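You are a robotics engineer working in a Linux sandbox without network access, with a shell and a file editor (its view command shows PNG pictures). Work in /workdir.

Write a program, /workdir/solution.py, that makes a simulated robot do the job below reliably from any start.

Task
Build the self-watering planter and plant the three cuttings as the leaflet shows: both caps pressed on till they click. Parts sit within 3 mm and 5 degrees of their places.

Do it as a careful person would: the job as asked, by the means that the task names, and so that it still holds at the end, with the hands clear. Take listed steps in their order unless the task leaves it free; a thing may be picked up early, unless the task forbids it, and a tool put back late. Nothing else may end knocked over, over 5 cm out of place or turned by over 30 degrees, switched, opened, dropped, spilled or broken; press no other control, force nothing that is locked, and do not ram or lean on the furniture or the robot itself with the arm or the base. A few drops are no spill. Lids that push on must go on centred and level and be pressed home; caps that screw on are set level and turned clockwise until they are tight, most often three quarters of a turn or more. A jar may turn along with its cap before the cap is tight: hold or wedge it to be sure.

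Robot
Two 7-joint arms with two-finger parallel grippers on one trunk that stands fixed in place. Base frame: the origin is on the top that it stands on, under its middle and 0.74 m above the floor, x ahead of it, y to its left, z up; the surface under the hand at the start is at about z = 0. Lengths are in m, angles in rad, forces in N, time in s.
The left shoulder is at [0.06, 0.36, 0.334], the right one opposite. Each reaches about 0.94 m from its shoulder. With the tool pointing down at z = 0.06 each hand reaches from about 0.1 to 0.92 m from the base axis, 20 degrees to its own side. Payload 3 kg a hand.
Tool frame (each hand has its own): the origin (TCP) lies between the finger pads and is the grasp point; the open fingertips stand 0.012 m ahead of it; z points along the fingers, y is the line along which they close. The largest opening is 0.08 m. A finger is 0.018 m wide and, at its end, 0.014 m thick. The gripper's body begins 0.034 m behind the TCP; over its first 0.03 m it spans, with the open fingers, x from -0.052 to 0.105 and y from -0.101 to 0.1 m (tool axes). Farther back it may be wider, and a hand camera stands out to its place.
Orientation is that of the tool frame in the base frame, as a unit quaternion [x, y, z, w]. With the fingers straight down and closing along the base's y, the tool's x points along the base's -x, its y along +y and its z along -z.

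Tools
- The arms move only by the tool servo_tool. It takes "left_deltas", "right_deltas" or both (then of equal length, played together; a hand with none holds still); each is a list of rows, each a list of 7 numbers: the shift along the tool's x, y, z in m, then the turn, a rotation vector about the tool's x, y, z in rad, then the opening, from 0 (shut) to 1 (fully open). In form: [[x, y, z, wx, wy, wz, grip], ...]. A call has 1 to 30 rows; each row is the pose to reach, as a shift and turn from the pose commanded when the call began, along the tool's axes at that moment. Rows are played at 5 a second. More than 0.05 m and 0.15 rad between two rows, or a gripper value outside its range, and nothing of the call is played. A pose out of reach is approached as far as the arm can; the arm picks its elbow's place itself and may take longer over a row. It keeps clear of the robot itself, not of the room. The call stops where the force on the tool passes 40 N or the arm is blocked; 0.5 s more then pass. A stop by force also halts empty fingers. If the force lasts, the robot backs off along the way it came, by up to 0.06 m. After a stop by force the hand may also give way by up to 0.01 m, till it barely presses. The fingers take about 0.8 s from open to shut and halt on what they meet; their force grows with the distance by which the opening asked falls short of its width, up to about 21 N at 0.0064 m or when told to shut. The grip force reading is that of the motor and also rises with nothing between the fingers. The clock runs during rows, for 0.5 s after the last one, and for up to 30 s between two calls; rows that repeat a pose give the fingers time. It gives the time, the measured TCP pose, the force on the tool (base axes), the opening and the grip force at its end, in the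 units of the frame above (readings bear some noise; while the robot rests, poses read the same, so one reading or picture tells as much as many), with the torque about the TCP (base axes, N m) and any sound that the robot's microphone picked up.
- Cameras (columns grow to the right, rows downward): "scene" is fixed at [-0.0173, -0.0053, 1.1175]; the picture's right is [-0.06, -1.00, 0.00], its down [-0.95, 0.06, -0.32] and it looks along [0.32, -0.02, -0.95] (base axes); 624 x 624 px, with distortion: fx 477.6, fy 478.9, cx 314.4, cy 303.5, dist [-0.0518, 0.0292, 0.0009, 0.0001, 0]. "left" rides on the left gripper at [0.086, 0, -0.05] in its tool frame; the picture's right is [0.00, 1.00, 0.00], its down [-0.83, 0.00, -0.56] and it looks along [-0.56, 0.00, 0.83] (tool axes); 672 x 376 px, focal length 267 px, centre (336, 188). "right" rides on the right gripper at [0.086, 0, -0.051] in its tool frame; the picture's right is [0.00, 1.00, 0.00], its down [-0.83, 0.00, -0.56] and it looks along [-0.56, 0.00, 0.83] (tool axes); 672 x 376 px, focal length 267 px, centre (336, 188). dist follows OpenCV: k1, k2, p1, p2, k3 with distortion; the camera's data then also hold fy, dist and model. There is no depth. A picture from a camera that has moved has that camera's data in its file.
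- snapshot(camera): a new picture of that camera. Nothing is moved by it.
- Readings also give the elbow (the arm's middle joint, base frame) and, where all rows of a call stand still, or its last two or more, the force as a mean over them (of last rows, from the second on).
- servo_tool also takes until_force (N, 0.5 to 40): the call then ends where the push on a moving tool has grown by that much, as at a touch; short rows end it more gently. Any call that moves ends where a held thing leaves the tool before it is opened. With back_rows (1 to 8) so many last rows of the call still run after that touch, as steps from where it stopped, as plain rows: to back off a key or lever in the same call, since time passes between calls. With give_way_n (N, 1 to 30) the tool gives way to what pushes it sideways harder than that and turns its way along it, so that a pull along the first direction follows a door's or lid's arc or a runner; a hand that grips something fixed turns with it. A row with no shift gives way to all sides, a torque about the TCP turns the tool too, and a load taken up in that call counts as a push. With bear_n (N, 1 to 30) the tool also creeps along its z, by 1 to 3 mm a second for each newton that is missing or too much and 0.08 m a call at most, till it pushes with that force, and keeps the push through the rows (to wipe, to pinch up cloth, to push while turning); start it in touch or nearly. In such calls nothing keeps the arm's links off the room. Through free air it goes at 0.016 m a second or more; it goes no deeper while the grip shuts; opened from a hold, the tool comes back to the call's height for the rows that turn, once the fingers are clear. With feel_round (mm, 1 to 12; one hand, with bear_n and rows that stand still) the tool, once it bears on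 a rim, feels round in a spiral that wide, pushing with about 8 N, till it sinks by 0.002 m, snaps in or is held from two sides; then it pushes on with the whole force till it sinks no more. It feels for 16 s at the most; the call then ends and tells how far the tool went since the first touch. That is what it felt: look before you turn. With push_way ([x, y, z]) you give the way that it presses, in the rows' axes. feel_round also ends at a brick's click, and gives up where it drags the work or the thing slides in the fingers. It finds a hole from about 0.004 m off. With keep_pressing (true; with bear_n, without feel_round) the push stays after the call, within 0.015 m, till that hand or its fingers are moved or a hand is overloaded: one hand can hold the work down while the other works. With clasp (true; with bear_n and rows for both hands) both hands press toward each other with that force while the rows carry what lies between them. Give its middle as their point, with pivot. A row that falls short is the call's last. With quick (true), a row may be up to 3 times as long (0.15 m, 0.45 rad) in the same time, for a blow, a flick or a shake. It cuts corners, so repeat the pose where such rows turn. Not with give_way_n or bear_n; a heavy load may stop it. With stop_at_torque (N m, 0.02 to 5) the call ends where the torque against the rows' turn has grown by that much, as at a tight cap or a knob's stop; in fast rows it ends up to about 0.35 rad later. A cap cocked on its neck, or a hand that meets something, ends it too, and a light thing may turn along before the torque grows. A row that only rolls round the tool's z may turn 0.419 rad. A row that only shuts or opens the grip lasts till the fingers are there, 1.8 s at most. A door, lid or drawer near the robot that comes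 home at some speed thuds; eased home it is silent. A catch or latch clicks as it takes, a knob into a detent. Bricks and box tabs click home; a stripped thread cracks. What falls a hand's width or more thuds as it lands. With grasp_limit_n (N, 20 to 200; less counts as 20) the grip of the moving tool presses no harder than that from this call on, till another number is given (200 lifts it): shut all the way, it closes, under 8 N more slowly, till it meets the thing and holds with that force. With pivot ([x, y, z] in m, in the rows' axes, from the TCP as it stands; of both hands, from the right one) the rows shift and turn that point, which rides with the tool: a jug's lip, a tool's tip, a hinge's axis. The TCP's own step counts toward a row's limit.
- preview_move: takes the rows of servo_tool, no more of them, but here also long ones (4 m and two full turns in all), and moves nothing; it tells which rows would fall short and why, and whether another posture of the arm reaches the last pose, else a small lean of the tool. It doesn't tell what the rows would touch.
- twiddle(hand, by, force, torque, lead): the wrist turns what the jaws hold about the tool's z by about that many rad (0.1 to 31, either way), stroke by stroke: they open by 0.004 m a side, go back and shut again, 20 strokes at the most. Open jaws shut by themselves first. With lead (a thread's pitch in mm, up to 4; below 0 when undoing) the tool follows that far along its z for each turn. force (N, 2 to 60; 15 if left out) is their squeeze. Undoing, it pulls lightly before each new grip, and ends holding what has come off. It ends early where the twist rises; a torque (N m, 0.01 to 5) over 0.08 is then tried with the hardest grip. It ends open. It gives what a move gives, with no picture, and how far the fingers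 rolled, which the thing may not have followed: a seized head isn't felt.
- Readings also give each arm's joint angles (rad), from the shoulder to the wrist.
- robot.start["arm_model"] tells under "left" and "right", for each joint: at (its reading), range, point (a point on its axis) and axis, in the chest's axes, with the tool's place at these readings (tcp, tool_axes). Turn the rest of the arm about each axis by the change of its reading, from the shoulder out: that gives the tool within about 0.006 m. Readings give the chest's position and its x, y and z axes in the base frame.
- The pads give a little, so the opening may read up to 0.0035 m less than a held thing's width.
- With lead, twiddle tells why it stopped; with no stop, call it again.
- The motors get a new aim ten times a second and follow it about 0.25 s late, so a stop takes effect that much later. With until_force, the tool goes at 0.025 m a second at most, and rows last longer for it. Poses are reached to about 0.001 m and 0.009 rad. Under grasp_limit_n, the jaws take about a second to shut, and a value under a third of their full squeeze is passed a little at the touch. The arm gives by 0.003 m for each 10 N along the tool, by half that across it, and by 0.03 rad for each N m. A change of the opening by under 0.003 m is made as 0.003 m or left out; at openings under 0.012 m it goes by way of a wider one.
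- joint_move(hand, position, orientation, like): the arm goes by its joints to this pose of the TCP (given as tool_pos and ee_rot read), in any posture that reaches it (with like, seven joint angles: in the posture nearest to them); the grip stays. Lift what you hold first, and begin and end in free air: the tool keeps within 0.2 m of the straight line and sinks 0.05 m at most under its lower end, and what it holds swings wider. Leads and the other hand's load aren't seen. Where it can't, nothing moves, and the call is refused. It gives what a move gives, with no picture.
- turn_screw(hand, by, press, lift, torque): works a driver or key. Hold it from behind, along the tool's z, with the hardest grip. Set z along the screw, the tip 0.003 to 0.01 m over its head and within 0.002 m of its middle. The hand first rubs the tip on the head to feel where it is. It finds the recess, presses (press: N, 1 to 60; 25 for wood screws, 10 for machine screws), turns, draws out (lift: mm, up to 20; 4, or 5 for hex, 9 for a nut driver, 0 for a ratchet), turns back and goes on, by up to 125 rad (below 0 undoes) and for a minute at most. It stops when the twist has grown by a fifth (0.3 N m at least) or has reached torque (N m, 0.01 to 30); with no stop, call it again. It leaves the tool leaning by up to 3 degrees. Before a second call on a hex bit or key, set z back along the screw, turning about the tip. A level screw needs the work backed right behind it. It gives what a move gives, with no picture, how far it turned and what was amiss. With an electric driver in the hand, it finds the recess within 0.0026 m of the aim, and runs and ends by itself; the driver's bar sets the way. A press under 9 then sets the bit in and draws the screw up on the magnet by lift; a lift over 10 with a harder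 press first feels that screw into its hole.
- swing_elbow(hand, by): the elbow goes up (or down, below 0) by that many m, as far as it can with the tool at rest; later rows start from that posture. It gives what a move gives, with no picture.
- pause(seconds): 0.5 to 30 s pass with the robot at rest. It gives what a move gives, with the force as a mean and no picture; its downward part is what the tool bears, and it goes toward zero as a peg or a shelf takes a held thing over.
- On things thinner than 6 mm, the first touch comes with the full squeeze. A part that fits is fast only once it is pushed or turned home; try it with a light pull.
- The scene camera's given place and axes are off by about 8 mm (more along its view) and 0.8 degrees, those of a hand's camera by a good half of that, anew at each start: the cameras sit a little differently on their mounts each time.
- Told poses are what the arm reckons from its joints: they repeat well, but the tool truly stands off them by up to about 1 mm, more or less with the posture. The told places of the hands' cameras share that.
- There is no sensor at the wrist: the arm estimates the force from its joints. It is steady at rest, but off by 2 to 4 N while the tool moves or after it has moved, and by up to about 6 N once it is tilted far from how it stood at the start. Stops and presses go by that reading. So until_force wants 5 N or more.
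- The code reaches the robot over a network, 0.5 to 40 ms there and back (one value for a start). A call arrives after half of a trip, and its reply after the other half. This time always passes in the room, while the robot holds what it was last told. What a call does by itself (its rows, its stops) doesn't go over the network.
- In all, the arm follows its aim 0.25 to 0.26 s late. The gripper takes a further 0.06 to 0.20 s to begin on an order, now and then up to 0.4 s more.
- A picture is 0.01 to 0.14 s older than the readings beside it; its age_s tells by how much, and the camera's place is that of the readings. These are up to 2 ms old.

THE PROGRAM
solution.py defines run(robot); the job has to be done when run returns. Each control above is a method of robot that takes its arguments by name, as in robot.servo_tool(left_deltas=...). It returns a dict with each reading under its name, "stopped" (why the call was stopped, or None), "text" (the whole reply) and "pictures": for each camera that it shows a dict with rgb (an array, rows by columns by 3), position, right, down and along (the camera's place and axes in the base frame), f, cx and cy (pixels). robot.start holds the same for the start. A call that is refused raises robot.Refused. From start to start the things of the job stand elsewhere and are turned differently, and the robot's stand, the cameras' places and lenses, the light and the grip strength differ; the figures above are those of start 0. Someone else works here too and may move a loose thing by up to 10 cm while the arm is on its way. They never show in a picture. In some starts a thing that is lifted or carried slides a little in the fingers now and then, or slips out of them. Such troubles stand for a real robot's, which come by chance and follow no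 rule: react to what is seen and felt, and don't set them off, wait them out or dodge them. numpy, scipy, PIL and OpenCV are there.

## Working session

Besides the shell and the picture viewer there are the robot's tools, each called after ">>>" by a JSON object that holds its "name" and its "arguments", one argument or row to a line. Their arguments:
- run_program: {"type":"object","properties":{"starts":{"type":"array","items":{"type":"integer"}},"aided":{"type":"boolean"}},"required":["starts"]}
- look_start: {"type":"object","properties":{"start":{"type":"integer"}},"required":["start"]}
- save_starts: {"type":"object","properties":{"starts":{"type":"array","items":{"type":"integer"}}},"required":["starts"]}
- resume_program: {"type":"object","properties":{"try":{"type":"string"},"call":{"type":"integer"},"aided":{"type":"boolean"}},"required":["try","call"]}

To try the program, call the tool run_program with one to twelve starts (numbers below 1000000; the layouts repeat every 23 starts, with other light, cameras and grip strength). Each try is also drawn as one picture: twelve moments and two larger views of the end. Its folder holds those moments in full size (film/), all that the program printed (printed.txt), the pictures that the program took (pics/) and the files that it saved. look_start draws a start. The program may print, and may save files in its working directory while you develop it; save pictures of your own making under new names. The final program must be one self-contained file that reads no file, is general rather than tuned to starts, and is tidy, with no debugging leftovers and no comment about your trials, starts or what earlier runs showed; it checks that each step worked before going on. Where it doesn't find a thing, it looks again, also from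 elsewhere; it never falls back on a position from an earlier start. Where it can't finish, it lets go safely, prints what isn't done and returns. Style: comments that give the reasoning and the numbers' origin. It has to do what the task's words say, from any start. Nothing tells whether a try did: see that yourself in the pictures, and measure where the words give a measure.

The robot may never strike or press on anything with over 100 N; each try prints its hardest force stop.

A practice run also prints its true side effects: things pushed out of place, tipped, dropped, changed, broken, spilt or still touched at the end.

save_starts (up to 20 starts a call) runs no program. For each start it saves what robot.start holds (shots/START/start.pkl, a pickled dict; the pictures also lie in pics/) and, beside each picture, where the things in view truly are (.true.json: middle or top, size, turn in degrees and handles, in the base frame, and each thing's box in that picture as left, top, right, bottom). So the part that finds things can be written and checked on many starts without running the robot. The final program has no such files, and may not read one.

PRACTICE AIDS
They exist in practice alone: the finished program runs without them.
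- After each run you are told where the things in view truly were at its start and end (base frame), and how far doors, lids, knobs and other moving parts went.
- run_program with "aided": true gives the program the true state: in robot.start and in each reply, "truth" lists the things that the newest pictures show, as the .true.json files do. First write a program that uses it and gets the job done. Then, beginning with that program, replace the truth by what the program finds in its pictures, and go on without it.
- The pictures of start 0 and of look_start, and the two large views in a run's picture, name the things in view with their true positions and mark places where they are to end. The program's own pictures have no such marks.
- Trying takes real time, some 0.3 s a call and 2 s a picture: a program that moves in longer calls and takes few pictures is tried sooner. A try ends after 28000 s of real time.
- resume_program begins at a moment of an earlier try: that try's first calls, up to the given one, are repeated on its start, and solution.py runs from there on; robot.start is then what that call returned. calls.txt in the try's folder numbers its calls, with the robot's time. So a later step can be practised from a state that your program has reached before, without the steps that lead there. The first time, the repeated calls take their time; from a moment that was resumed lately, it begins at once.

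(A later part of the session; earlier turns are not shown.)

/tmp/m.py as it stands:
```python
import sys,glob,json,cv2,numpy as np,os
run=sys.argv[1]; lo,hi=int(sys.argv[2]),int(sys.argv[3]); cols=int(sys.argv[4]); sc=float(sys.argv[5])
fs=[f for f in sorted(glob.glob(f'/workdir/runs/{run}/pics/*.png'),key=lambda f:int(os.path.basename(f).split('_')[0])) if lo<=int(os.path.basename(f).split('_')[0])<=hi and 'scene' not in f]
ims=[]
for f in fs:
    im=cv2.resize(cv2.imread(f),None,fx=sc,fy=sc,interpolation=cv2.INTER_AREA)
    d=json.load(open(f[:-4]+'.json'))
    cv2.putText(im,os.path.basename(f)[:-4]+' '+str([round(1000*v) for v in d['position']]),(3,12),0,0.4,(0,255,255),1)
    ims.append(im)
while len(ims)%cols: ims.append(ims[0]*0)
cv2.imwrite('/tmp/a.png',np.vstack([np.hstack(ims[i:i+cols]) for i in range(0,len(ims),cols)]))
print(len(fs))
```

```bash
cd /workdir && cat src/d_plan.py
```

```text
# ----------------------------------------------------------------------------- planning

# The least gap to other things for each box of the hand. The fingers work close to things by
# nature and are placed most exactly, so what they have to spare counts two or three times.
HAND_GAPS = np.array([1, 1, 2, 2, 4, 4, 4, 4, 4]) * MM
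HAND_WEIGHTS = np.array([3, 3, 2, 2, 1, 1, 1, 1, 1])
AMPLE_SPARE = 0.03      # what the hand has to spare is counted up to this
LINK_GAP = 0.01
SELF_GAP = 0.022        # the controller falls short of poses where the robot is nearer to itself
# What should be left to spare beyond that, for each kind of gap (see Planner.spare).
LIKED_SPARE = np.array([12, 30, 20, 20]) * MM
# How far each joint stays from the ends of its range. Near those of the wrist the controller
# swings the elbow far out, so they are given a wide berth.
LEAST_SLACK = np.array([0.1, 0.1, 0.1, 0.03, 0.2, 0.12, 0.2])
LIKED_SLACK = np.array([0.4, 0.4, 0.4, 0.2, 0.8, 0.4, 0.7])
UNFIT = 100             # added to the cost of a plan that breaks one of these limits
EASY = 3.0              # a plan that costs no more than this is not worth a detour
DOUBTFUL = 12.0         # one that costs more than this is likely to fail
HOVER = 0.015           # a part is first measured this far over all that is round its place
LATTICE_CORNER, LATTICE_STEP, LATTICE_SIZE = np.array([-110, -130, -190]) * MM, 0.002, (126, 131, 118)


def fixed_balls(arms):
    """Balls (x, y, z, radius) for the arms' feet and columns, the camera post and its bracket;
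    and those from which SELF_GAP is to be kept. As preview_move tells, the controller stays
    0.1 m from a foot's axis in front and 0.11 m at its sides, but pays no heed to the bracket,
    where 4 mm will do."""
    column = [*[[0, 0, z, 60] for z in (150, 185, 220, 260)],
              *[[x, y, 30, 60] for x in (-40, -100) for y in (-40, 40)]]
    feet = [[0, 0, 20, 78], [0, 0, 60, 72], [0, 0, 110, 66]], [[-12, 0, z, 92] for z in (20, 60, 110)]
    bracket = np.array([[0, 0, 10, 50], [0, 0, 60, 40], *[[x, 0, 110, 30] for x in (-80, -40, 0, 20, 45)]])
    post = np.array([[-0.15 * (z - 50), 0, z, 30] for z in range(150, 950, 40)])
    return [np.vstack([*(np.array(foot + column) * MM + [*arm.base, 0] for arm in arms),
                       (bracket - [0, 0, 0, less]) * MM, post * MM]) for foot, less in zip(feet, (0, 18))]


def box_distance(low, high, x, y, z):
    """How far points lie outside a box; below 0 inside."""
    beyond = [np.abs(v - (a + b) / 2) - (b - a) / 2 for v, a, b in zip((x, y, z), low, high)]
    return (np.sqrt(sum(np.maximum(v, 0) ** 2 for v in beyond))
            + np.minimum(np.maximum(np.maximum(beyond[0], beyond[1]), beyond[2]), 0))


def inside(area, points):
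    """How far the points lie within an area (least and greatest x and y)."""
    return np.minimum(points[..., :2] - area[0], area[1] - points[..., :2]).min(-1)


@lru_cache(maxsize=8)
def hand_lattice(opening_mm):
    """What the hand has to spare against a point, for a lattice of points in the tool frame."""
    axes = np.ix_(*(corner + LATTICE_STEP * np.arange(size)
                    for corner, size in zip(LATTICE_CORNER, LATTICE_SIZE)))
    spare = np.full(LATTICE_SIZE, AMPLE_SPARE, np.float32)
    for low, high, least, weight in zip(*hand_boxes(opening_mm * MM), HAND_GAPS, HAND_WEIGHTS):
        distance = box_distance(low, high, *axes)
        np.minimum(spare, weight * (distance - least), out=spare, casting="unsafe")
    return spare


def hand_to_table(poses, opening):
    """What the hand has to spare against the table, at each tool pose. The table's height is
    known best of all, so this counts three times."""
    lows, highs = hand_boxes(opening)
    heights = (poses[:, None, 2, 3] + poses[:, 2, :3] @ (lows + highs).T / 2
               - np.abs(poses[:, 2, :3]) @ (highs - lows).T / 2)
    return 3 * ((heights - HAND_GAPS) * HAND_WEIGHTS).min(1)


def hand_to_points(poses, opening, points):
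    """What the hand has to spare against the points, at each tool pose."""
    lattice, spare = hand_lattice(round(opening / MM)), np.full(len(poses), AMPLE_SPARE)
    to_cells = (pose_of(LATTICE_STEP / 2 - LATTICE_CORNER) @ inverse(poses) / LATTICE_STEP).astype(np.float32)
    hearts = poses[:, :3, 3] - 0.07 * poses[:, :3, 2]       # all of the hand lies within 0.15 m
    points = points[((points > hearts.min(0) - 0.15) & (points < hearts.max(0) + 0.15)).all(1)]
    for first in range(0, len(poses) if len(points) else 0, 16):
        batch = to_cells[first:first + 16]
        cells = (batch[:, :3, :3] @ points.T.astype(np.float32) + batch[:, :3, 3:]).astype(np.int32)
        spare[first:first + 16] = lattice.take(
            np.ravel_multi_index(cells.swapaxes(0, 1), LATTICE_SIZE, mode="clip")).min(1)
    return spare


def hand_to_balls(poses, opening, balls):
    """The gap between the hand and the nearest ball, at each tool pose."""
    local = (balls[..., :3] - poses[:, None, :3, 3]) @ poses[:, :3, :3]
    k, i = np.nonzero(np.linalg.norm(local + [0, 0, 0.07], axis=2) < 0.3)
    radii = np.broadcast_to(balls[..., 3], local.shape[:2])[k, i]
    gaps = np.full(len(poses), 0.07)
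    for low, high in zip(*hand_boxes(opening)):
        np.minimum.at(gaps, k, box_distance(low, high, *local[k, i].T) - radii)
    return gaps


def strain(*shares, unfit=UNFIT):
    """What it costs each plan to have only these shares of the room that it would like to spare."""
    shares = np.column_stack(shares)
    worst = shares.min(1)
    return 2 * ((1 - shares.clip(-3, 1)) ** 2).sum(1) + (worst < 0) * (unfit - 10 * worst)


def cheapest(plans):
    return min(filter(None, plans), key=lambda plan: plan.cost, default=None)


class Place:
    """Where a thing is or is to go: its pose, how far straight up it has to be lifted from there,
    and in how many ways it may be turned about the vertical (0: any)."""

    def __init__(self, pose, lift=PICK_LIFT, turns=1, spot=False):
        self.pose, self.lift, self.turns = pose, lift, turns
        self.spot = spot        # a free spot of the table, where it may not have room every way round

    def turned(self, shape, shares):
        """Its poses for these shares of a full turn."""
        shares = np.floor(shares * self.turns) / self.turns if self.turns else shares
        middle = placed(self.pose, shape.middle)
        return moved(turns_about(2, 2 * np.pi * shares) @ moved(self.pose, -middle), middle)

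    def nearest(self, shape, pose):
        """Of its poses, the one that is turned least from this."""
        poses = self.turned(shape, np.arange(1440) / 1440)
        return poses[np.sum(poses[:, :3, :3] * pose[:3, :3], (1, 2)).argmax()]


class Push(Place):
    """Where the gauge tube hangs upright just over the table and just behind a thing, to push that
    along by shift."""

    def __init__(self, thing, shift):
        self.thing, self.shift = thing, shift
        corners = placed(thing.pose, thing.shape.corners)
        behind = ((corners - thing.middle) @ unit(shift)).min() - TUBE.radius - 0.002
        foot = thing.middle * [1, 1, 0] + behind * unit(shift) + 0.004 * UP
        super().__init__(pose_of(foot), corners[:, 2].max() + HOVER, 0)


class Way:
    """A checked way for a hand: in along its fingers from a gate in free air, then straight down
    to the goal. gate_joints is the arm's posture at the gate."""

    def __init__(self, goal, lift, gate_joints=None, cost=0.0):
        self.goal, self.lift, self.gate_joints, self.cost = goal, lift, gate_joints, cost
        self.above = moved(goal, lift * UP)
        self.gate = self.above @ pose_of([0, 0, -0.05])

    def steps(self):
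        """Poses along the way, from the goal outward."""
        rises = np.linspace(0, self.lift, int(self.lift / 0.035) + 2)
        return [*(moved(self.goal, rise * UP) for rise in rises), (self.above + self.gate) / 2, self.gate]


class Transfer:
    """One hand's plan for taking a thing by a grip and putting it in a place, while the other arm
    waits in the posture aside. hold is the thing's pose in the tool frame."""

    def __init__(self, thing, grip, hold, arm, aside, pick, put, place, cost):
        self.thing, self.grip, self.hold, self.arm, self.aside = thing, grip, hold, arm, aside
        self.pick, self.put, self.place, self.cost = pick, put, place, cost


class Planner:
    """Knows what stands where, and finds grips and ways that touch nothing else."""

    def __init__(self, arms):
        self.arms = arms
        self.things = []
        self.fixed, self.guarded = fixed_balls(arms)
        self.random = np.random.default_rng(0)
        self.tried = []     # (arm, tool pose) that came to nothing since a part was last set down
        # Until the table's edges are seen, the arms stay about where they start.
        self.fence = np.array([[-0.45, -0.62], [0.73, 0.7]])
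        self.table = np.array([[0, -0.4], [0.7, 0.4]])

    def other(self, arm):
        return self.arms[1 - self.arms.index(arm)]

    def all(self, shape):
        return [thing for thing in self.things if thing.shape is shape]

    def rest(self, arm, work=()):
        """The posture in which an arm waits: its hand high over its foot, above all that the
        other does. Its shoulder stands out sideways, so where the work is near its foot, it faces
        the other arm's wrist there; only roughly, so that it need not move for each new part."""
        bearing = 0.0
        for point in sorted(work, key=lambda point: np.linalg.norm((point - arm.base)[:2]))[:1]:
            x, y, _ = point + 0.1 * unit(self.other(arm).base - point) - arm.base
            if np.linalg.norm((point - arm.base)[:2]) < 0.35:
                bearing = np.clip(0.35 * round(np.arctan2(y, x) / 0.35), -1.4, 1.4)
        return arm.posture(pose_of(arm.base) @ turn(z=bearing) @ tool_pose([0.3, 0, 0.72]))[0][0]

    def room(self, without=(), added=()):
        """A search tree of points on the things."""
        things = [thing for thing in self.things if thing not in without and not thing.held]
        points = np.vstack([[[0, 0, 9]], *(placed(thing.pose, thing.shape.skin) for thing in [*things, *added])])
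        return cKDTree(points[points[:, 2] > 0.002], balanced_tree=False)

    def spare(self, arm, joints, opening, room, aside):
        """For each posture, what there is to spare between hand and room, links and room, arm and
        the robot's fixed parts, arm and the robot's moving parts. The other arm is in the posture
        aside."""
        poses, balls = arm.link_balls(joints)
        hand_spare = np.minimum(hand_to_points(poses, opening, room.data), hand_to_table(poses, opening))

        links, radii = balls[:, 4:], Arm.BALLS[4:]      # from the elbow on
        to_things = room.query(links, distance_upper_bound=0.11)[0]
        link_gap = (np.minimum.reduce([to_things, inside(self.fence, links), links[..., 2]]) - radii).min(1)
        palms = poses[:, :3, 3] - 0.07 * poses[:, :3, 2]        # the hand is a ball of 0.1 m here
        link_gap = np.minimum(link_gap, inside(self.fence, palms) - 0.1)

        def gap_to(robot):
            apart = cdist(links.reshape(-1, 3), robot[:, :3]).reshape(len(links), len(radii), -1)
            return np.minimum((apart - robot[:, 3] - radii[:, None]).min((1, 2)),
                              hand_to_balls(poses, opening, robot))

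        other_pose, other_balls = self.other(arm).link_balls(aside)
        other_hand = placed(other_pose[0], [[0, y, -0.06] for y in (-0.06, 0, 0.06)]
                            + [[0.07, 0, -0.06], [0, 0, -0.02]])
        other = np.vstack([np.c_[other_balls[0], Arm.BALLS], np.c_[other_hand, np.full(5, 0.07)]])
        upper_arm = np.dstack([balls[:, :4], np.tile(Arm.BALLS[:4], (len(balls), 1))])
        folded = np.linalg.norm(balls[:, 8:, None] - balls[:, None, :2], axis=3)    # wrist to shoulder
        moving_gap = np.minimum.reduce([gap_to(other), hand_to_balls(poses, opening, upper_arm),
                                        (folded - Arm.BALLS[:2] - Arm.BALLS[8:, None]).min((1, 2))])
        return np.c_[hand_spare, link_gap - LINK_GAP, gap_to(self.guarded) - SELF_GAP, moving_gap - SELF_GAP]

    def load_gaps(self, points, room):
        """The gap between what is carried (a row of points for each pose) and all else."""
        to_robot = (cdist(points.reshape(-1, 3), self.fixed[:, :3]) - self.fixed[:, 3]).min(1)
        to_things = room.query(points, distance_upper_bound=0.04)[0]
        return np.minimum.reduce([to_robot.reshape(to_things.shape), to_things,
                                  inside(self.fence, points), points[..., 2]]).min(1)

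    def load_costs(self, shape, poses, room, on_table=False):
        """What it costs to have a thing of this shape at each of the poses, clear of all else. On
        the table, it is judged just over it and has to be within its edges."""
        skin = shape.sparse_skin[:200 if shape.large else 40]
        points = skin @ poses[:, :3, :3].swapaxes(1, 2) + poses[:, None, :3, 3]
        gaps = self.load_gaps(points + on_table * HOVER * UP, room)
        if on_table:
            gaps = np.minimum(2 * gaps - 0.006, inside(self.table, points).min(1) / 2)
        return strain((gaps - 0.006) / 0.015)

    # -- grips

    def path_costs(self, arm, path, swings, opening, room, aside):
        """The costs of a batch of short paths (a list of batches of tool poses), and the postures
        at their ends."""
        joints, reached = arm.posture(path[0], swings)
        shares = np.full((len(joints), 11), np.inf)
        for poses in path:
            joints, there = arm.solve(poses, joints, rounds=4)
            reached &= there
            shares = np.minimum(shares, np.c_[self.spare(arm, joints, opening, room, aside) / LIKED_SPARE,
                                              (arm.slack(joints) - LEAST_SLACK) / (LIKED_SLACK - LEAST_SLACK)])
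        # The controller keeps the robot off itself, so a way that may be a little too tight for it
        # does no harm. That, and what has failed before, is tried only if all else is much worse.
        doubts = -shares[:, 2:4].clip(-0.6, 0)
        shares[:, 2:4] += doubts
        repeats = sum((np.linalg.norm(path[0][:, :3, 3] - pose[:3, 3], axis=1) < 0.08)
                      & (np.sum(path[0][:, :3, :3] * pose[:3, :3], (1, 2)) > 1 + 2 * np.cos(0.6))
                      for user, pose in self.tried if user is arm)
        return (strain(shares) + 2 * UNFIT * ~reached + 0.4 * np.abs(swings) + 20 * doubts.sum(1) + 2 * repeats
                + 2 * (np.abs(joints[:, 0]) - 1.8).clip(0)                  # an arm turned backward
                + (0.9 - joints[:, 3]).clip(0)                              # an arm stretched out
                + 0.02 * np.abs(joints[:, 6] - arm.joints[6])), joints      # a long turn of the wrist

    def best_way(self, arm, goals, lift, opening, thing, aside, costs=0.0, shifts=()):
        """The cheapest Way to one of these tool poses at the thing, from which the hand can go on by
< truncated lines 271-397 >
...nough=EASY - 1)
        if later and later.cost < EASY:
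            return None
        now = self.transfer(thing, enough=1)
        if not now or now.cost > (later.cost - 0.5 if later else DOUBTFUL):
            return None
        return self.stopover(thing, place, thing.standing)

    def pushing_move(self, thing):
        """Close to an arm's foot there may be no room for a hand, yet enough for the gauge tube. The
        Transfer that takes the tube to a Push after which the thing can be gripped; or None. Round
        things slide off each other, so a push is no longer than 60 mm."""
        tube, moves = self.all(TUBE)[0], []
        if tube.fitted or tube is thing or not tube.standing:
            return None
        room = self.room([thing, tube])
        for shift in ring(0.06, [0, 0, 0], 12):
            push = Push(thing, shift)
            lane = np.array([moved(thing.pose, share * shift) for share in (0.25, 0.5, 0.75, 1)])
            free = max(*self.load_costs(thing.shape, lane, room, True),
                       *self.load_costs(TUBE, push.pose[None], room, True)) < UNFIT
            onward = free and self.transfer(thing, start=Place(lane[-1]))
            move = onward and self.transfer(tube, push)
            if move:
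                move.cost += onward.cost
                moves.append(move)
        return cheapest(moves)

    def dragging_move(self, thing):
        """A thing that has fallen where no hand gets round it may still be in reach of a fingertip. A
        poke on its back, and the shift by which that draws it out to where it can be gripped; or None."""
        if thing.standing and thing.bottom > 0.003:     # in a hole
            return None
        skin = placed(thing.pose, np.vstack([piece.skin for piece in thing.shape.body]))
        overhead = 0.2 * thing.middle + 0.8 * placed(thing.pose, thing.shape.sparse_skin[:4]) + 0.05 * UP
        tops, room, lanes = skin[cKDTree(skin).query(overhead)[1]], self.room([thing]), []
        for shift in ring(0.05, [0, 0, 0], 16):
            lane = skin + np.linspace(0, shift, 11)[:, None] + HOVER / 2 * UP
            gaps = self.load_gaps(lane, room).clip(max=0.006)       # they should grow till they are ample
            free = np.diff(gaps).min() > -0.001 and gaps[-1] > 0.005 and inside(self.table, lane[-1]).min() > 0.02
            onward = free and self.transfer(thing, None, Place(moved(thing.pose, shift)), self.neighbours(thing))
            if onward:      # along itself a round thing slides, while across it rolls from under the fingers
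                lanes.append((onward.cost - 4 * abs(unit(shift) @ thing.pose[:3, 2]), shift))
        for _, shift in sorted(lanes, key=lambda lane: lane[0])[:4]:
            poke = self.poke(thing, tops, [shift])
            if poke:
                return poke, shift
        return None

    def next_move(self, things, place):
        """The next Transfer toward getting one of the things into the place, or None."""
        best = None
        for thing in sorted(things, key=lambda thing: np.linalg.norm(thing.middle - place.pose[:3, 3])):
            best = cheapest([best, self.transfer(thing, place)])
            if best and best.cost < EASY / 2:
                break
        if best and best.cost < EASY:
            return best
        for thing in [best.thing] if best else things:
            move = self.clearing_move(thing) or cheapest([best, self.first_move(thing, place)])
            if not move or move.cost > DOUBTFUL:
                move = cheapest([move, self.pushing_move(thing)])
            if move:
                return move
        return None


class RouteSearch:
    """Looks for a way through free air for an arm, from where it is to the goal posture."""

    def __init__(self, planner, arm, goal):
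        self.planner, self.arm, self.goal, self.random = planner, arm, goal, planner.random
        self.room, self.aside = planner.room(), planner.other(arm).joints
        self.carried = np.array([[0, side * (arm.width / 2 + 0.007), 0.008] for side in (-1, 1)])    # the fingertips
        if arm.load:
            self.carried = np.vstack([self.carried, placed(arm.hold, arm.load.shape.sparse_skin)])
        self.end_spares, self.ends = self.spares(np.array([arm.joints, goal]))

    def spares(self, joints):
        """What each kind of gap has to spare in each posture, and where the TCP is. The robot knows
        itself far better than the room: there a quarter of the spare will do."""
        poses = self.arm.forward(joints)[0]
        points = self.carried @ poses[:, :3, :3].swapaxes(1, 2) + poses[:, None, :3, 3]
        return np.c_[self.planner.spare(self.arm, joints, self.arm.width, self.room, self.aside) * [1, 1, 4, 4],
                     self.planner.load_gaps(points, self.room) - 0.004], poses[:, :3, 3]

    def is_free(self, a, b):
        """Whether the straight line of the joints between two postures is free. Near the way's ends
        it may have as little to spare as they have; further on, it needs 20 mm."""
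        found, points = self.spares(np.linspace(a, b, int(np.abs(b - a).max() / 0.04) + 2))
        wanted = self.end_spares - 0.002 + (cdist(points, self.ends) - 0.04).clip(0)[..., None] * 0.15
        return (found >= wanted.min(1).clip(max=0.02)).all()

    def branch(self, joints, daring):
        """A posture in free sight of this one, or None. Its tool is drawn toward the height and the
        reach where the arm is at ease, and changed at random."""
        pose = self.arm.forward(joints)[0][0]
        outward = (pose[:3, 3] - self.arm.base) * [1, 1, 0]
        easing = unit(outward) * np.clip(np.linalg.norm(outward), 0.36, 0.6) - outward
        stray = self.random.normal(size=7) * daring
        rise = self.random.uniform(0.02, 0.2) * np.sign(0.5 - pose[2, 3])
        shift = rise * UP + self.random.uniform() * easing + 0.06 * stray[:3]
        found, reached = self.arm.solve(moved(pose @ turn(*0.2 * stray[3:6]), shift),
                                        joints + np.eye(7)[2] * 0.2 * stray[6], rounds=15)
        usable = reached[0] and (self.arm.slack(found) > LEAST_SLACK / 2).all()
        return found[0] if usable and self.is_free(joints, found[0]) else None

    def first_path(self):
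        """A tree of free lines grows from each end till the two see each other."""
        trees = [[[self.arm.joints]], [[self.goal]]]
        for attempt in range(600):
            grown, facing = trees[attempt % 2], trees[1 - attempt % 2]
            path = grown[self.random.integers(len(grown))]
            if attempt:
                path = [*path, self.branch(path[-1], min(attempt / 30, 1))]
                if path[-1] is None:
                    continue
                grown.append(path)
            for rest in [facing[0], *facing[1:][-3:]]:
                if self.is_free(path[-1], rest[-1]):
                    return (path + rest[::-1])[::1 - 2 * (attempt % 2)]
        return None

    def burden(self, path):
        """The tool's way along the path, counted the more the higher it is."""
        points = self.arm.forward(np.vstack([np.linspace(a, b, 8) for a, b in zip(path, path[1:])]))[0][:, :3, 3]
        return np.linalg.norm(np.diff(points, axis=0), axis=1) @ (0.1 + points[1:, 2])

    def best(self):
        """The postures to go through, or None. A load is carried by as short and low a way as may
        be, for what falls from high up bounces far: the path's corners are cut at random."""
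        path = self.first_path()
        for _ in range(60 if path and self.arm.load else 0):
            if len(path) < 3:
                break
            k = self.random.integers(1, len(path) - 1)
            before, corner, after = path[k - 1:k + 2]
            shortcut = before + self.random.uniform() * (after - before) + 0.1 * self.random.normal(size=7)
            for cut in ([before, after], [before, corner + self.random.uniform() * (shortcut - corner), after]):
                if (self.burden(cut) < self.burden([before, corner, after]) - 0.001
                        and (len(cut) < 3 or (self.arm.slack(cut[1]) > LEAST_SLACK / 2).all())
                        and all(map(self.is_free, cut, cut[1:]))):
                    path[k - 1:k + 2] = cut
                    break
        return path and path[1:]


class GripSearch:
    """Looks for the best way to take a thing by one of its grips from one place to another.

    Among the things the window for a hand may be only a few degrees wide. So candidates are drawn
    at random, and the best are improved by small changes. A candidate is a row of numbers from 0
    to 1: four for the hold (see Grip.holds), and for each of the two places how the thing is
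    turned there and how far the elbow swings out.
    """

    CHANGES = np.array([0.03, 0.015, 0.2, 0.2, 0.03, 0.1, 0.03, 0.1])   # how much each number changes
    BOUNDED = [2, 3, 5, 7]      # the others are angles, which wrap round

    def __init__(self, planner, thing, grip, ends, around):
        self.planner, self.thing, self.grip, self.ends, self.around = planner, thing, grip, ends, around
        self.middles = [placed(end.pose, thing.shape.middle) for end in ends]
        # The hand alone rules out most candidates, whichever arm it is on. Those that the table
        # only just forbids are mended. Some chance in the choice keeps the candidates varied.
        random = planner.random
        draws = random.uniform(size=(20000, 8))
        draws[:, 5::2] = 0.5 + (draws[:, 5::2] - 0.5) * (random.uniform(size=(len(draws), 1)) < 0.4)
        draws = draws[np.argsort(self.hand_costs(draws) + random.exponential(3, len(draws)))[:1000]]
        costs = self.table_costs(draws)
        for _ in range(3):
            draws, costs = self.improved(draws, costs, self.table_costs, 4, 0.7)
        costs = self.hand_costs(draws, thorough=True)
        self.draws = draws[np.argsort(costs + random.exponential(1, len(draws)))[:240]]

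    def improved(self, draws, costs, cost_of, tries, size):
        """Each candidate, or the best of so many random changes of it if that is better."""
        random, shape = self.planner.random, (len(draws), tries, len(self.CHANGES))
        changes = size * self.CHANGES * random.normal(size=shape) * (random.uniform(size=shape) < 0.6)
        changed = draws[:, None] + changes
        changed[..., self.BOUNDED] = changed[..., self.BOUNDED].clip(0, 1)
        found = cost_of(changed.reshape(-1, shape[2])).reshape(-1, tries)
        best = changed[np.arange(len(draws)), found.argmin(1)]
        return np.where((found.min(1) < costs)[:, None], best, draws), np.minimum(costs, found.min(1))

    def bred(self, cost_of, enough):
        """The best candidate after some generations, and its cost."""
        draws, costs = self.draws, cost_of(self.draws)
        for generation in range(12):
            keep = np.argsort(costs)[:max(12 - generation, 4)]
            draws, costs = draws[keep], costs[keep]
            hopeless = costs[0] > UNFIT and costs[0] % UNFIT > 100 / (1 + generation)
            if (generation > 1 and costs[0] < enough) or (generation > 3 and hopeless):
                break
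            draws, costs = self.improved(draws, costs, cost_of, 12, 0.85 ** generation)
        return draws[[costs.argmin()]], costs.min()

    def table_costs(self, draws):
        spares = [hand_to_table(poses, opening) for poses, opening in zip(self.goals(draws)[1], self.grip.openings)]
        return strain(np.min(spares, 0) / LIKED_SPARE[0])

    def hand_costs(self, draws, thorough=False):
        holds, goals, costs = self.goals(draws)
        for poses, opening in zip(goals, self.grip.openings):
            spares = [hand_to_table(poses, opening)]
            if thorough:
                spares += [hand_to_points(poses, opening, self.around.data), self.own_spare(holds),
                           hand_to_balls(poses, opening, self.planner.guarded) - SELF_GAP]
            costs += strain(np.min(spares, 0) / LIKED_SPARE[0], unfit=0)
        return costs

    def reach(self, arm):
        """How far the places are from where this arm works best."""
        return sum(abs(np.linalg.norm(middle - arm.base) - 0.47) for middle in self.middles)

    def own_spare(self, holds):
        """What the hand has to spare against the thing itself, whose pose it knows best."""
        return 2 * hand_to_points(inverse(holds), self.grip.openings[0], self.thing.shape.skin)

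    def goals(self, draws):
        """The holds, the tool's poses at the places, and what the holds cost."""
        holds, costs = self.grip.holds(*draws[:, :4].T)
        goals = [end.turned(self.thing.shape, draws[:, 4 + 2 * k]) @ inverse(holds)
                 for k, end in enumerate(self.ends)]
        # Upright fingers grip most surely, and a camera that hangs low judges distances badly.
        return holds, goals, costs + sum(0.35 * np.arccos(np.clip(-poses[:, 2, 2], -1, 1)) ** 2
                                         - 0.8 * poses[:, 2, 0].clip(max=0) for poses in goals)

    def judge(self, arm, aside, draws):
        holds, goals, costs = self.goals(draws)
        costs += strain(self.own_spare(holds) / LIKED_SPARE[0])
        ways = [Way(poses, end.lift) for poses, end in zip(goals, self.ends)]
        for k, (way, opening) in enumerate(zip(ways, self.grip.openings)):
            swings = 2.4 * (draws[:, 5 + 2 * k] - 0.5)
            beyond = [moved(way.goal, self.ends[k].shift)] if isinstance(self.ends[k], Push) else []
            more, way.gate_joints = self.planner.path_costs(
                arm, beyond + way.steps(), swings, opening, self.around, aside)
            # The empty hand passes the thing itself on its way in or out.
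            passing = [inverse(way.goal @ holds) @ moved(way.goal, rise * UP) for rise in (0.012, 0.024, 0.04)]
            spare = hand_to_points(np.vstack(passing), opening, self.thing.shape.skin).reshape(3, -1).min(0)
            costs = costs + more + strain(spare / 0.002)
            costs += self.planner.load_costs(self.thing.shape, way.gate @ holds, self.around)
            if self.ends[k].spot:
                costs += self.planner.load_costs(self.thing.shape, way.goal @ holds, self.around, True)
        return holds, ways, costs

    def best(self, arm, enough):
        """The cheapest Transfer by this arm, or None."""
        if max(np.linalg.norm(middle - arm.base) for middle in self.middles) > 0.95:
            return None
        aside = self.planner.rest(self.planner.other(arm), self.middles)
        draws, cost = self.bred(lambda rows: self.judge(arm, aside, rows)[2], enough)
        if cost >= UNFIT:
            return None
        holds, ways, _ = self.judge(arm, aside, draws)
        ways = [Way(way.goal[0], way.lift, way.gate_joints[0]) for way in ways]
        return Transfer(self.thing, self.grip, holds[0], arm, aside, ways[0], ways[-1], self.ends[-1], cost)
```

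```bash
cd /workdir && sed -n 268,400p src/d_plan.py
```

```text
    def best_way(self, arm, goals, lift, opening, thing, aside, costs=0.0, shifts=()):
        """The cheapest Way to one of these tool poses at the thing, from which the hand can go on by
        the shifts; or None."""
        ways, room = [], self.room([thing])
        path = [moved(goals, shift) for shift in shifts] + Way(goals, lift).steps()
        for swing in (0, -0.5, 0.5, -1, 1):
            more, joints = self.path_costs(arm, path, swing, opening, room, aside)
            more += costs
            best = more.argmin()
            ways += [Way(goals[best], lift, joints[best], more[best])] * bool(more[best] < UNFIT)
        return cheapest(ways)

    def poke(self, thing, tops, shifts=()):
        """The arm, its Way and the other arm's posture for pressing with shut fingers on one of these
        points of the thing; or None. Best they stand upright; where they lean, their lower edge presses."""
        yaws, pitches = np.mgrid[0:360:15, -55:56:11].reshape(2, -1) * DEG
        goals = np.array([tool_pose(top, yaw, pitch) @ pose_of([0.009 * np.sign(pitch), 0, -FINGERTIP])
                          for top in tops for yaw, pitch in zip(yaws, pitches)])
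        asides = [self.rest(self.other(arm), tops) for arm in self.arms]
        ways = [self.best_way(arm, goals, 0.01, 0.0, thing, aside, 3 * np.abs(np.tile(pitches, len(tops))), shifts)
                for arm, aside in zip(self.arms, asides)]
        best = ways.index(cheapest(ways))
        return ways[best] and (self.arms[best], ways[best], asides[best])

    def way_down(self, arm, place):
        """The Way by which the arm brings its load to the place as it holds it now, or None."""
        poses = place.turned(arm.load.shape, np.arange(72) / 72)
        costs = self.load_costs(arm.load.shape, poses, self.room(), True) if place.spot else 0.0
        return self.best_way(arm, poses @ inverse(arm.hold), place.lift, arm.grip.openings[1], arm.load,
                             self.other(arm).joints, costs)

    def allows(self, pose, opening):
        """Whether a hand with this pose is clear of things and table, if only just."""
        return min(hand_to_points(pose[None], opening, self.room().data)[0],
                   hand_to_table(pose[None], opening)[0] / 2) > -0.006

    def transfer(self, thing, place=None, start=None, without=(), added=(), enough=1.5):
        """The cheapest Transfer of the thing from start (where it is, if left out) to the place,
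        or None. With no place it is only picked up. The search ends at a cost that is enough."""
        shape, ends = thing.shape, [start or Place(thing.pose, thing.lift), *([place] if place else [])]
        around = self.room([thing, *without], added)
        best = None
        for grip in shape.grips:
            search = GripSearch(self, thing, grip, ends, around)
            for arm in sorted(self.arms, key=lambda arm: search.reach(arm)):
                if best and best.cost < enough + grip.cost:
                    return best
                best = cheapest([best, search.best(arm, enough)])
        return best

    def free_spots(self, thing, away_from=()):
        """Roomy spots on the table, within easy reach, to set the thing down on; the best first."""
        xs, ys = (np.arange(low + 0.08, high - 0.08, 0.02) for low, high in self.table.T)
        spots = np.array([[x, y, 0] for x in xs for y in ys])
        room = np.minimum(cKDTree(self.room([thing]).data[1:, :2]).query(spots[:, :2])[0], inside(self.table, spots))
        reach = np.array([np.linalg.norm(spots - arm.base, axis=1) for arm in self.arms])
        usable = (room > thing.shape.width / 2 + 0.015) & (reach.min(0) > 0.2) & (spots[:, 0] > 0.15)
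        for point in away_from:
            usable &= np.linalg.norm(spots[:, :2] - point[:2], axis=1) > 0.16
        merit = ((room - thing.shape.radius).clip(max=0.1) - 0.1 * (reach.max(0) - 0.65).clip(0)
                 - 0.5 * (0.34 - reach.min(0)).clip(0))
        found = []
        while usable.any() and len(found) < 4:
            found.append(spots[usable][merit[usable].argmax()])
            usable &= np.linalg.norm(spots - found[-1], axis=1) > 0.12
        return found

    def stopover(self, thing, place, upright, stops=0):
        """The Transfer that sets the thing down on a free spot, upright or on its side, so that it
        goes on to the place easily; or the first of several that do. Its cost is that of the
        whole way. None if there is none."""
        for spot in self.free_spots(thing)[:3]:
            onward = self.transfer(thing, place, Place(thing.set_down(spot, upright), turns=0, spot=True))
            if onward:
                stop = Place(onward.pick.goal @ onward.hold, HOVER, thing.shape.turns if upright else 1)
                first = self.first_move(thing, stop, stops)
                if first:
                    first.cost += onward.cost + 1
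                    return first
        return None

    def first_move(self, thing, place, stops=2):
        """The first Transfer of the cheapest way to the place with no more than so many stops."""
        best = self.transfer(thing, place)
        if not stops or (best and best.cost < EASY):
            return best
        alone = self.transfer(thing)
        if not alone or (best and best.cost < alone.cost + 2):
            return best
        if not thing.standing:
            best = cheapest([best, self.stopover(thing, place, False)])
        if stops > 1 and thing.shape.stands and (thing.standing or not best or best.cost > 2 * EASY):
            best = cheapest([best, self.stopover(thing, place, True, int(not thing.standing))])
        return best

    def neighbours(self, thing):
        """The things round this one that could be set elsewhere; the nearest first."""
        return sorted((other for other in self.things if other is not thing and other.shape.stands
                       and not other.fitted and np.linalg.norm(other.middle - thing.middle) < 0.22),
                      key=lambda other: np.linalg.norm((other.middle - thing.middle)[:2]))

    def removal(self, others, thing, limit):
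        """A Transfer, cheaper than limit, that takes one of the others away from the thing; or None."""
        for other in others:
            for spot in self.free_spots(other, [thing.middle]):
                move = self.transfer(other, Place(other.set_down(spot, other.standing), HOVER, 0, spot=True))
                if move and move.cost < limit:
                    return move
        return None

    def clearing_move(self, thing):
        """If a loose neighbour makes the thing hard to get at: the Transfer that takes that one
        out of the way. Otherwise None."""
        alone = self.transfer(thing, enough=1)
        limit = alone.cost - 1 if alone else UNFIT
        if limit < 1:
            return None
        near = self.neighbours(thing)
        for gone in [[other] for other in near] + [near] * (len(near) > 1):
            freed = self.transfer(thing, without=gone, enough=1)
            move = freed and freed.cost < limit and self.removal(gone, thing, limit + 1)
            if move:
                return move
        return None

    def early_move(self, thing, place, planter, gone):
        """If the thing will be hard to get at once the parts gone stand in the planter: the Transfer
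        that takes it to a free spot now. Otherwise None."""
        later = self.transfer(thing, without=gone, added=planter, enough=EASY - 1)
        if later and later.cost < EASY:
            return None
        now = self.transfer(thing, enough=1)
```

```bash
cd /workdir && ls runs/046_start255/pics | sed -n '300,330p' | tr '\n' ' '; awk '$4=="snapshot"{n++; if ($1>560 && $1<830) printf "%d:pic%d ", $1, n}' runs/046_start255/calls.txt; sed -n '560,650p' runs/046_start255/calls.txt | awk '{printf "%s:%s:%s ", $1,$2,substr($4,1,5)} END {print ""}'
```

```text
1618_left.png 1621_left.json 1621_left.png 1624_left.json 1624_left.png 1631_left.json 1631_left.png 1634_left.json 1634_left.png 1640_left.json 1640_left.png 1649_right.json 1649_right.png 164_left.json 164_left.png 1652_right.json 1652_right.png 1656_right.json 1656_right.png 1659_right.json 1659_right.png 1662_right.json 1662_right.png 1666_right.json 1666_right.png 1672_left.json 1672_left.png 1677_left.json 1677_left.png 1680_left.json 1680_left.png 565:pic115 567:pic116 570:pic117 573:pic118 581:pic119 584:pic120 592:pic121 600:pic122 613:pic123 615:pic124 618:pic125 621:pic126 628:pic127 631:pic128 636:pic129 638:pic130 641:pic131 650:pic132 654:pic133 657:pic134 661:pic135 668:pic136 671:pic137 682:pic138 690:pic139 694:pic140 698:pic141 702:pic142 706:pic143 712:pic144 716:pic145 719:pic146 723:pic147 727:pic148 731:pic149 734:pic150 737:pic151 741:pic152 747:pic153 751:pic154 757:pic155 760:pic156 764:pic157 771:pic158 773:pic159 776:pic160 779:pic161 785:pic162 788:pic163 796:pic164 805:pic165 814:pic166 824:pic167 827:pic168 560:881.7:servo 561:883.7:joint 562:885.6:joint 563:887.8:joint 564:888.9:servo 565:888.9:snaps 566:890.3:servo 567:890.4:snaps 568:891.6:servo 569:894.5:servo 570:894.5:snaps 571:896.9:servo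 572:898.6:servo 573:898.7:snaps 574:900.2:servo 575:903.9:joint 576:905.8:joint 577:907.3:joint 578:908.7:joint 579:909.9:servo 580:911.4:servo 581:911.4:snaps 582:912.6:servo 583:914.3:servo 584:914.4:snaps 585:915.6:servo 586:916.5:servo 587:918.2:servo 588:919.8:servo 589:921.9:servo 590:924.1:servo 591:925.6:servo 592:925.6:snaps 593:927.2:servo 594:931.0:joint 595:933.4:joint 596:935.7:servo 597:937.4:joint 598:939.1:joint 599:940.2:servo 600:940.2:snaps 601:942.0:servo 602:946.3:servo 603:947.4:servo 604:952.4:servo 605:953.5:servo 606:955.0:servo 607:958.1:joint 608:960.0:joint 609:962.8:servo 610:964.7:joint 611:966.5:joint 612:967.6:servo 613:967.6:snaps 614:969.1:servo 615:969.1:snaps 616:970.4:servo 617:973.3:servo 618:973.3:snaps 619:975.6:servo 620:977.3:servo 621:977.4:snaps 622:979.1:servo 623:982.3:joint 624:984.0:joint 625:985.6:joint 626:986.7:servo 627:988.2:servo 628:988.3:snaps 629:990.0:servo 630:990.9:servo 631:990.9:snaps 632:992.2:servo 633:993.1:servo 634:994.3:servo 635:1011.2:servo 636:1011.2:snaps 637:1012.4:servo 638:1012.5:snaps 639:1013.7:servo 640:1014.6:servo 641:1014.6:snaps 642:1015.9:servo 643:1016.8:servo 644:1018.5:servo 645:1021.0:servo 646:1038.1:servo 647:1040.7:servo 648:1042.6:servo 649:1044.1:servo 650:1044.2:snaps 
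```

```bash
cd /workdir && ./py /tmp/m.py 046_start255 612 700 4 0.6
```

```text
17
```

View /tmp/a.png

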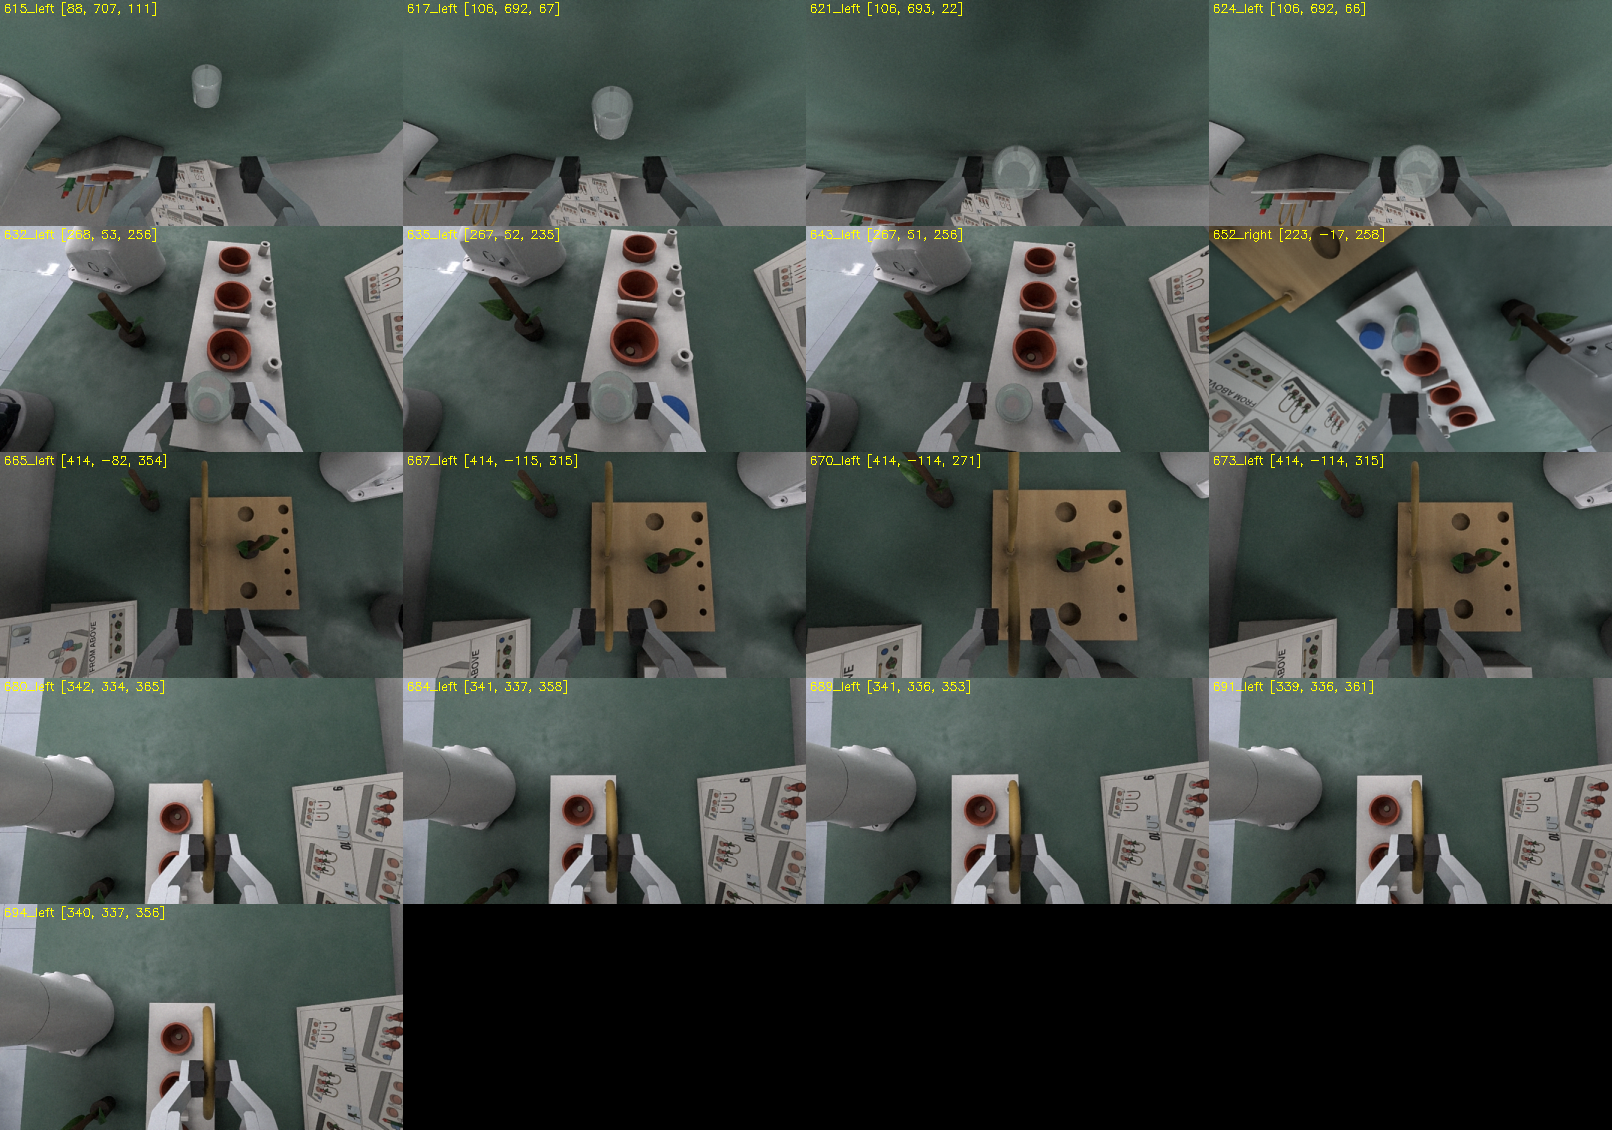

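```bash
cd /workdir && ./py /tmp/m.py 046_start255 689 745 3 0.8
```

```text
11
```

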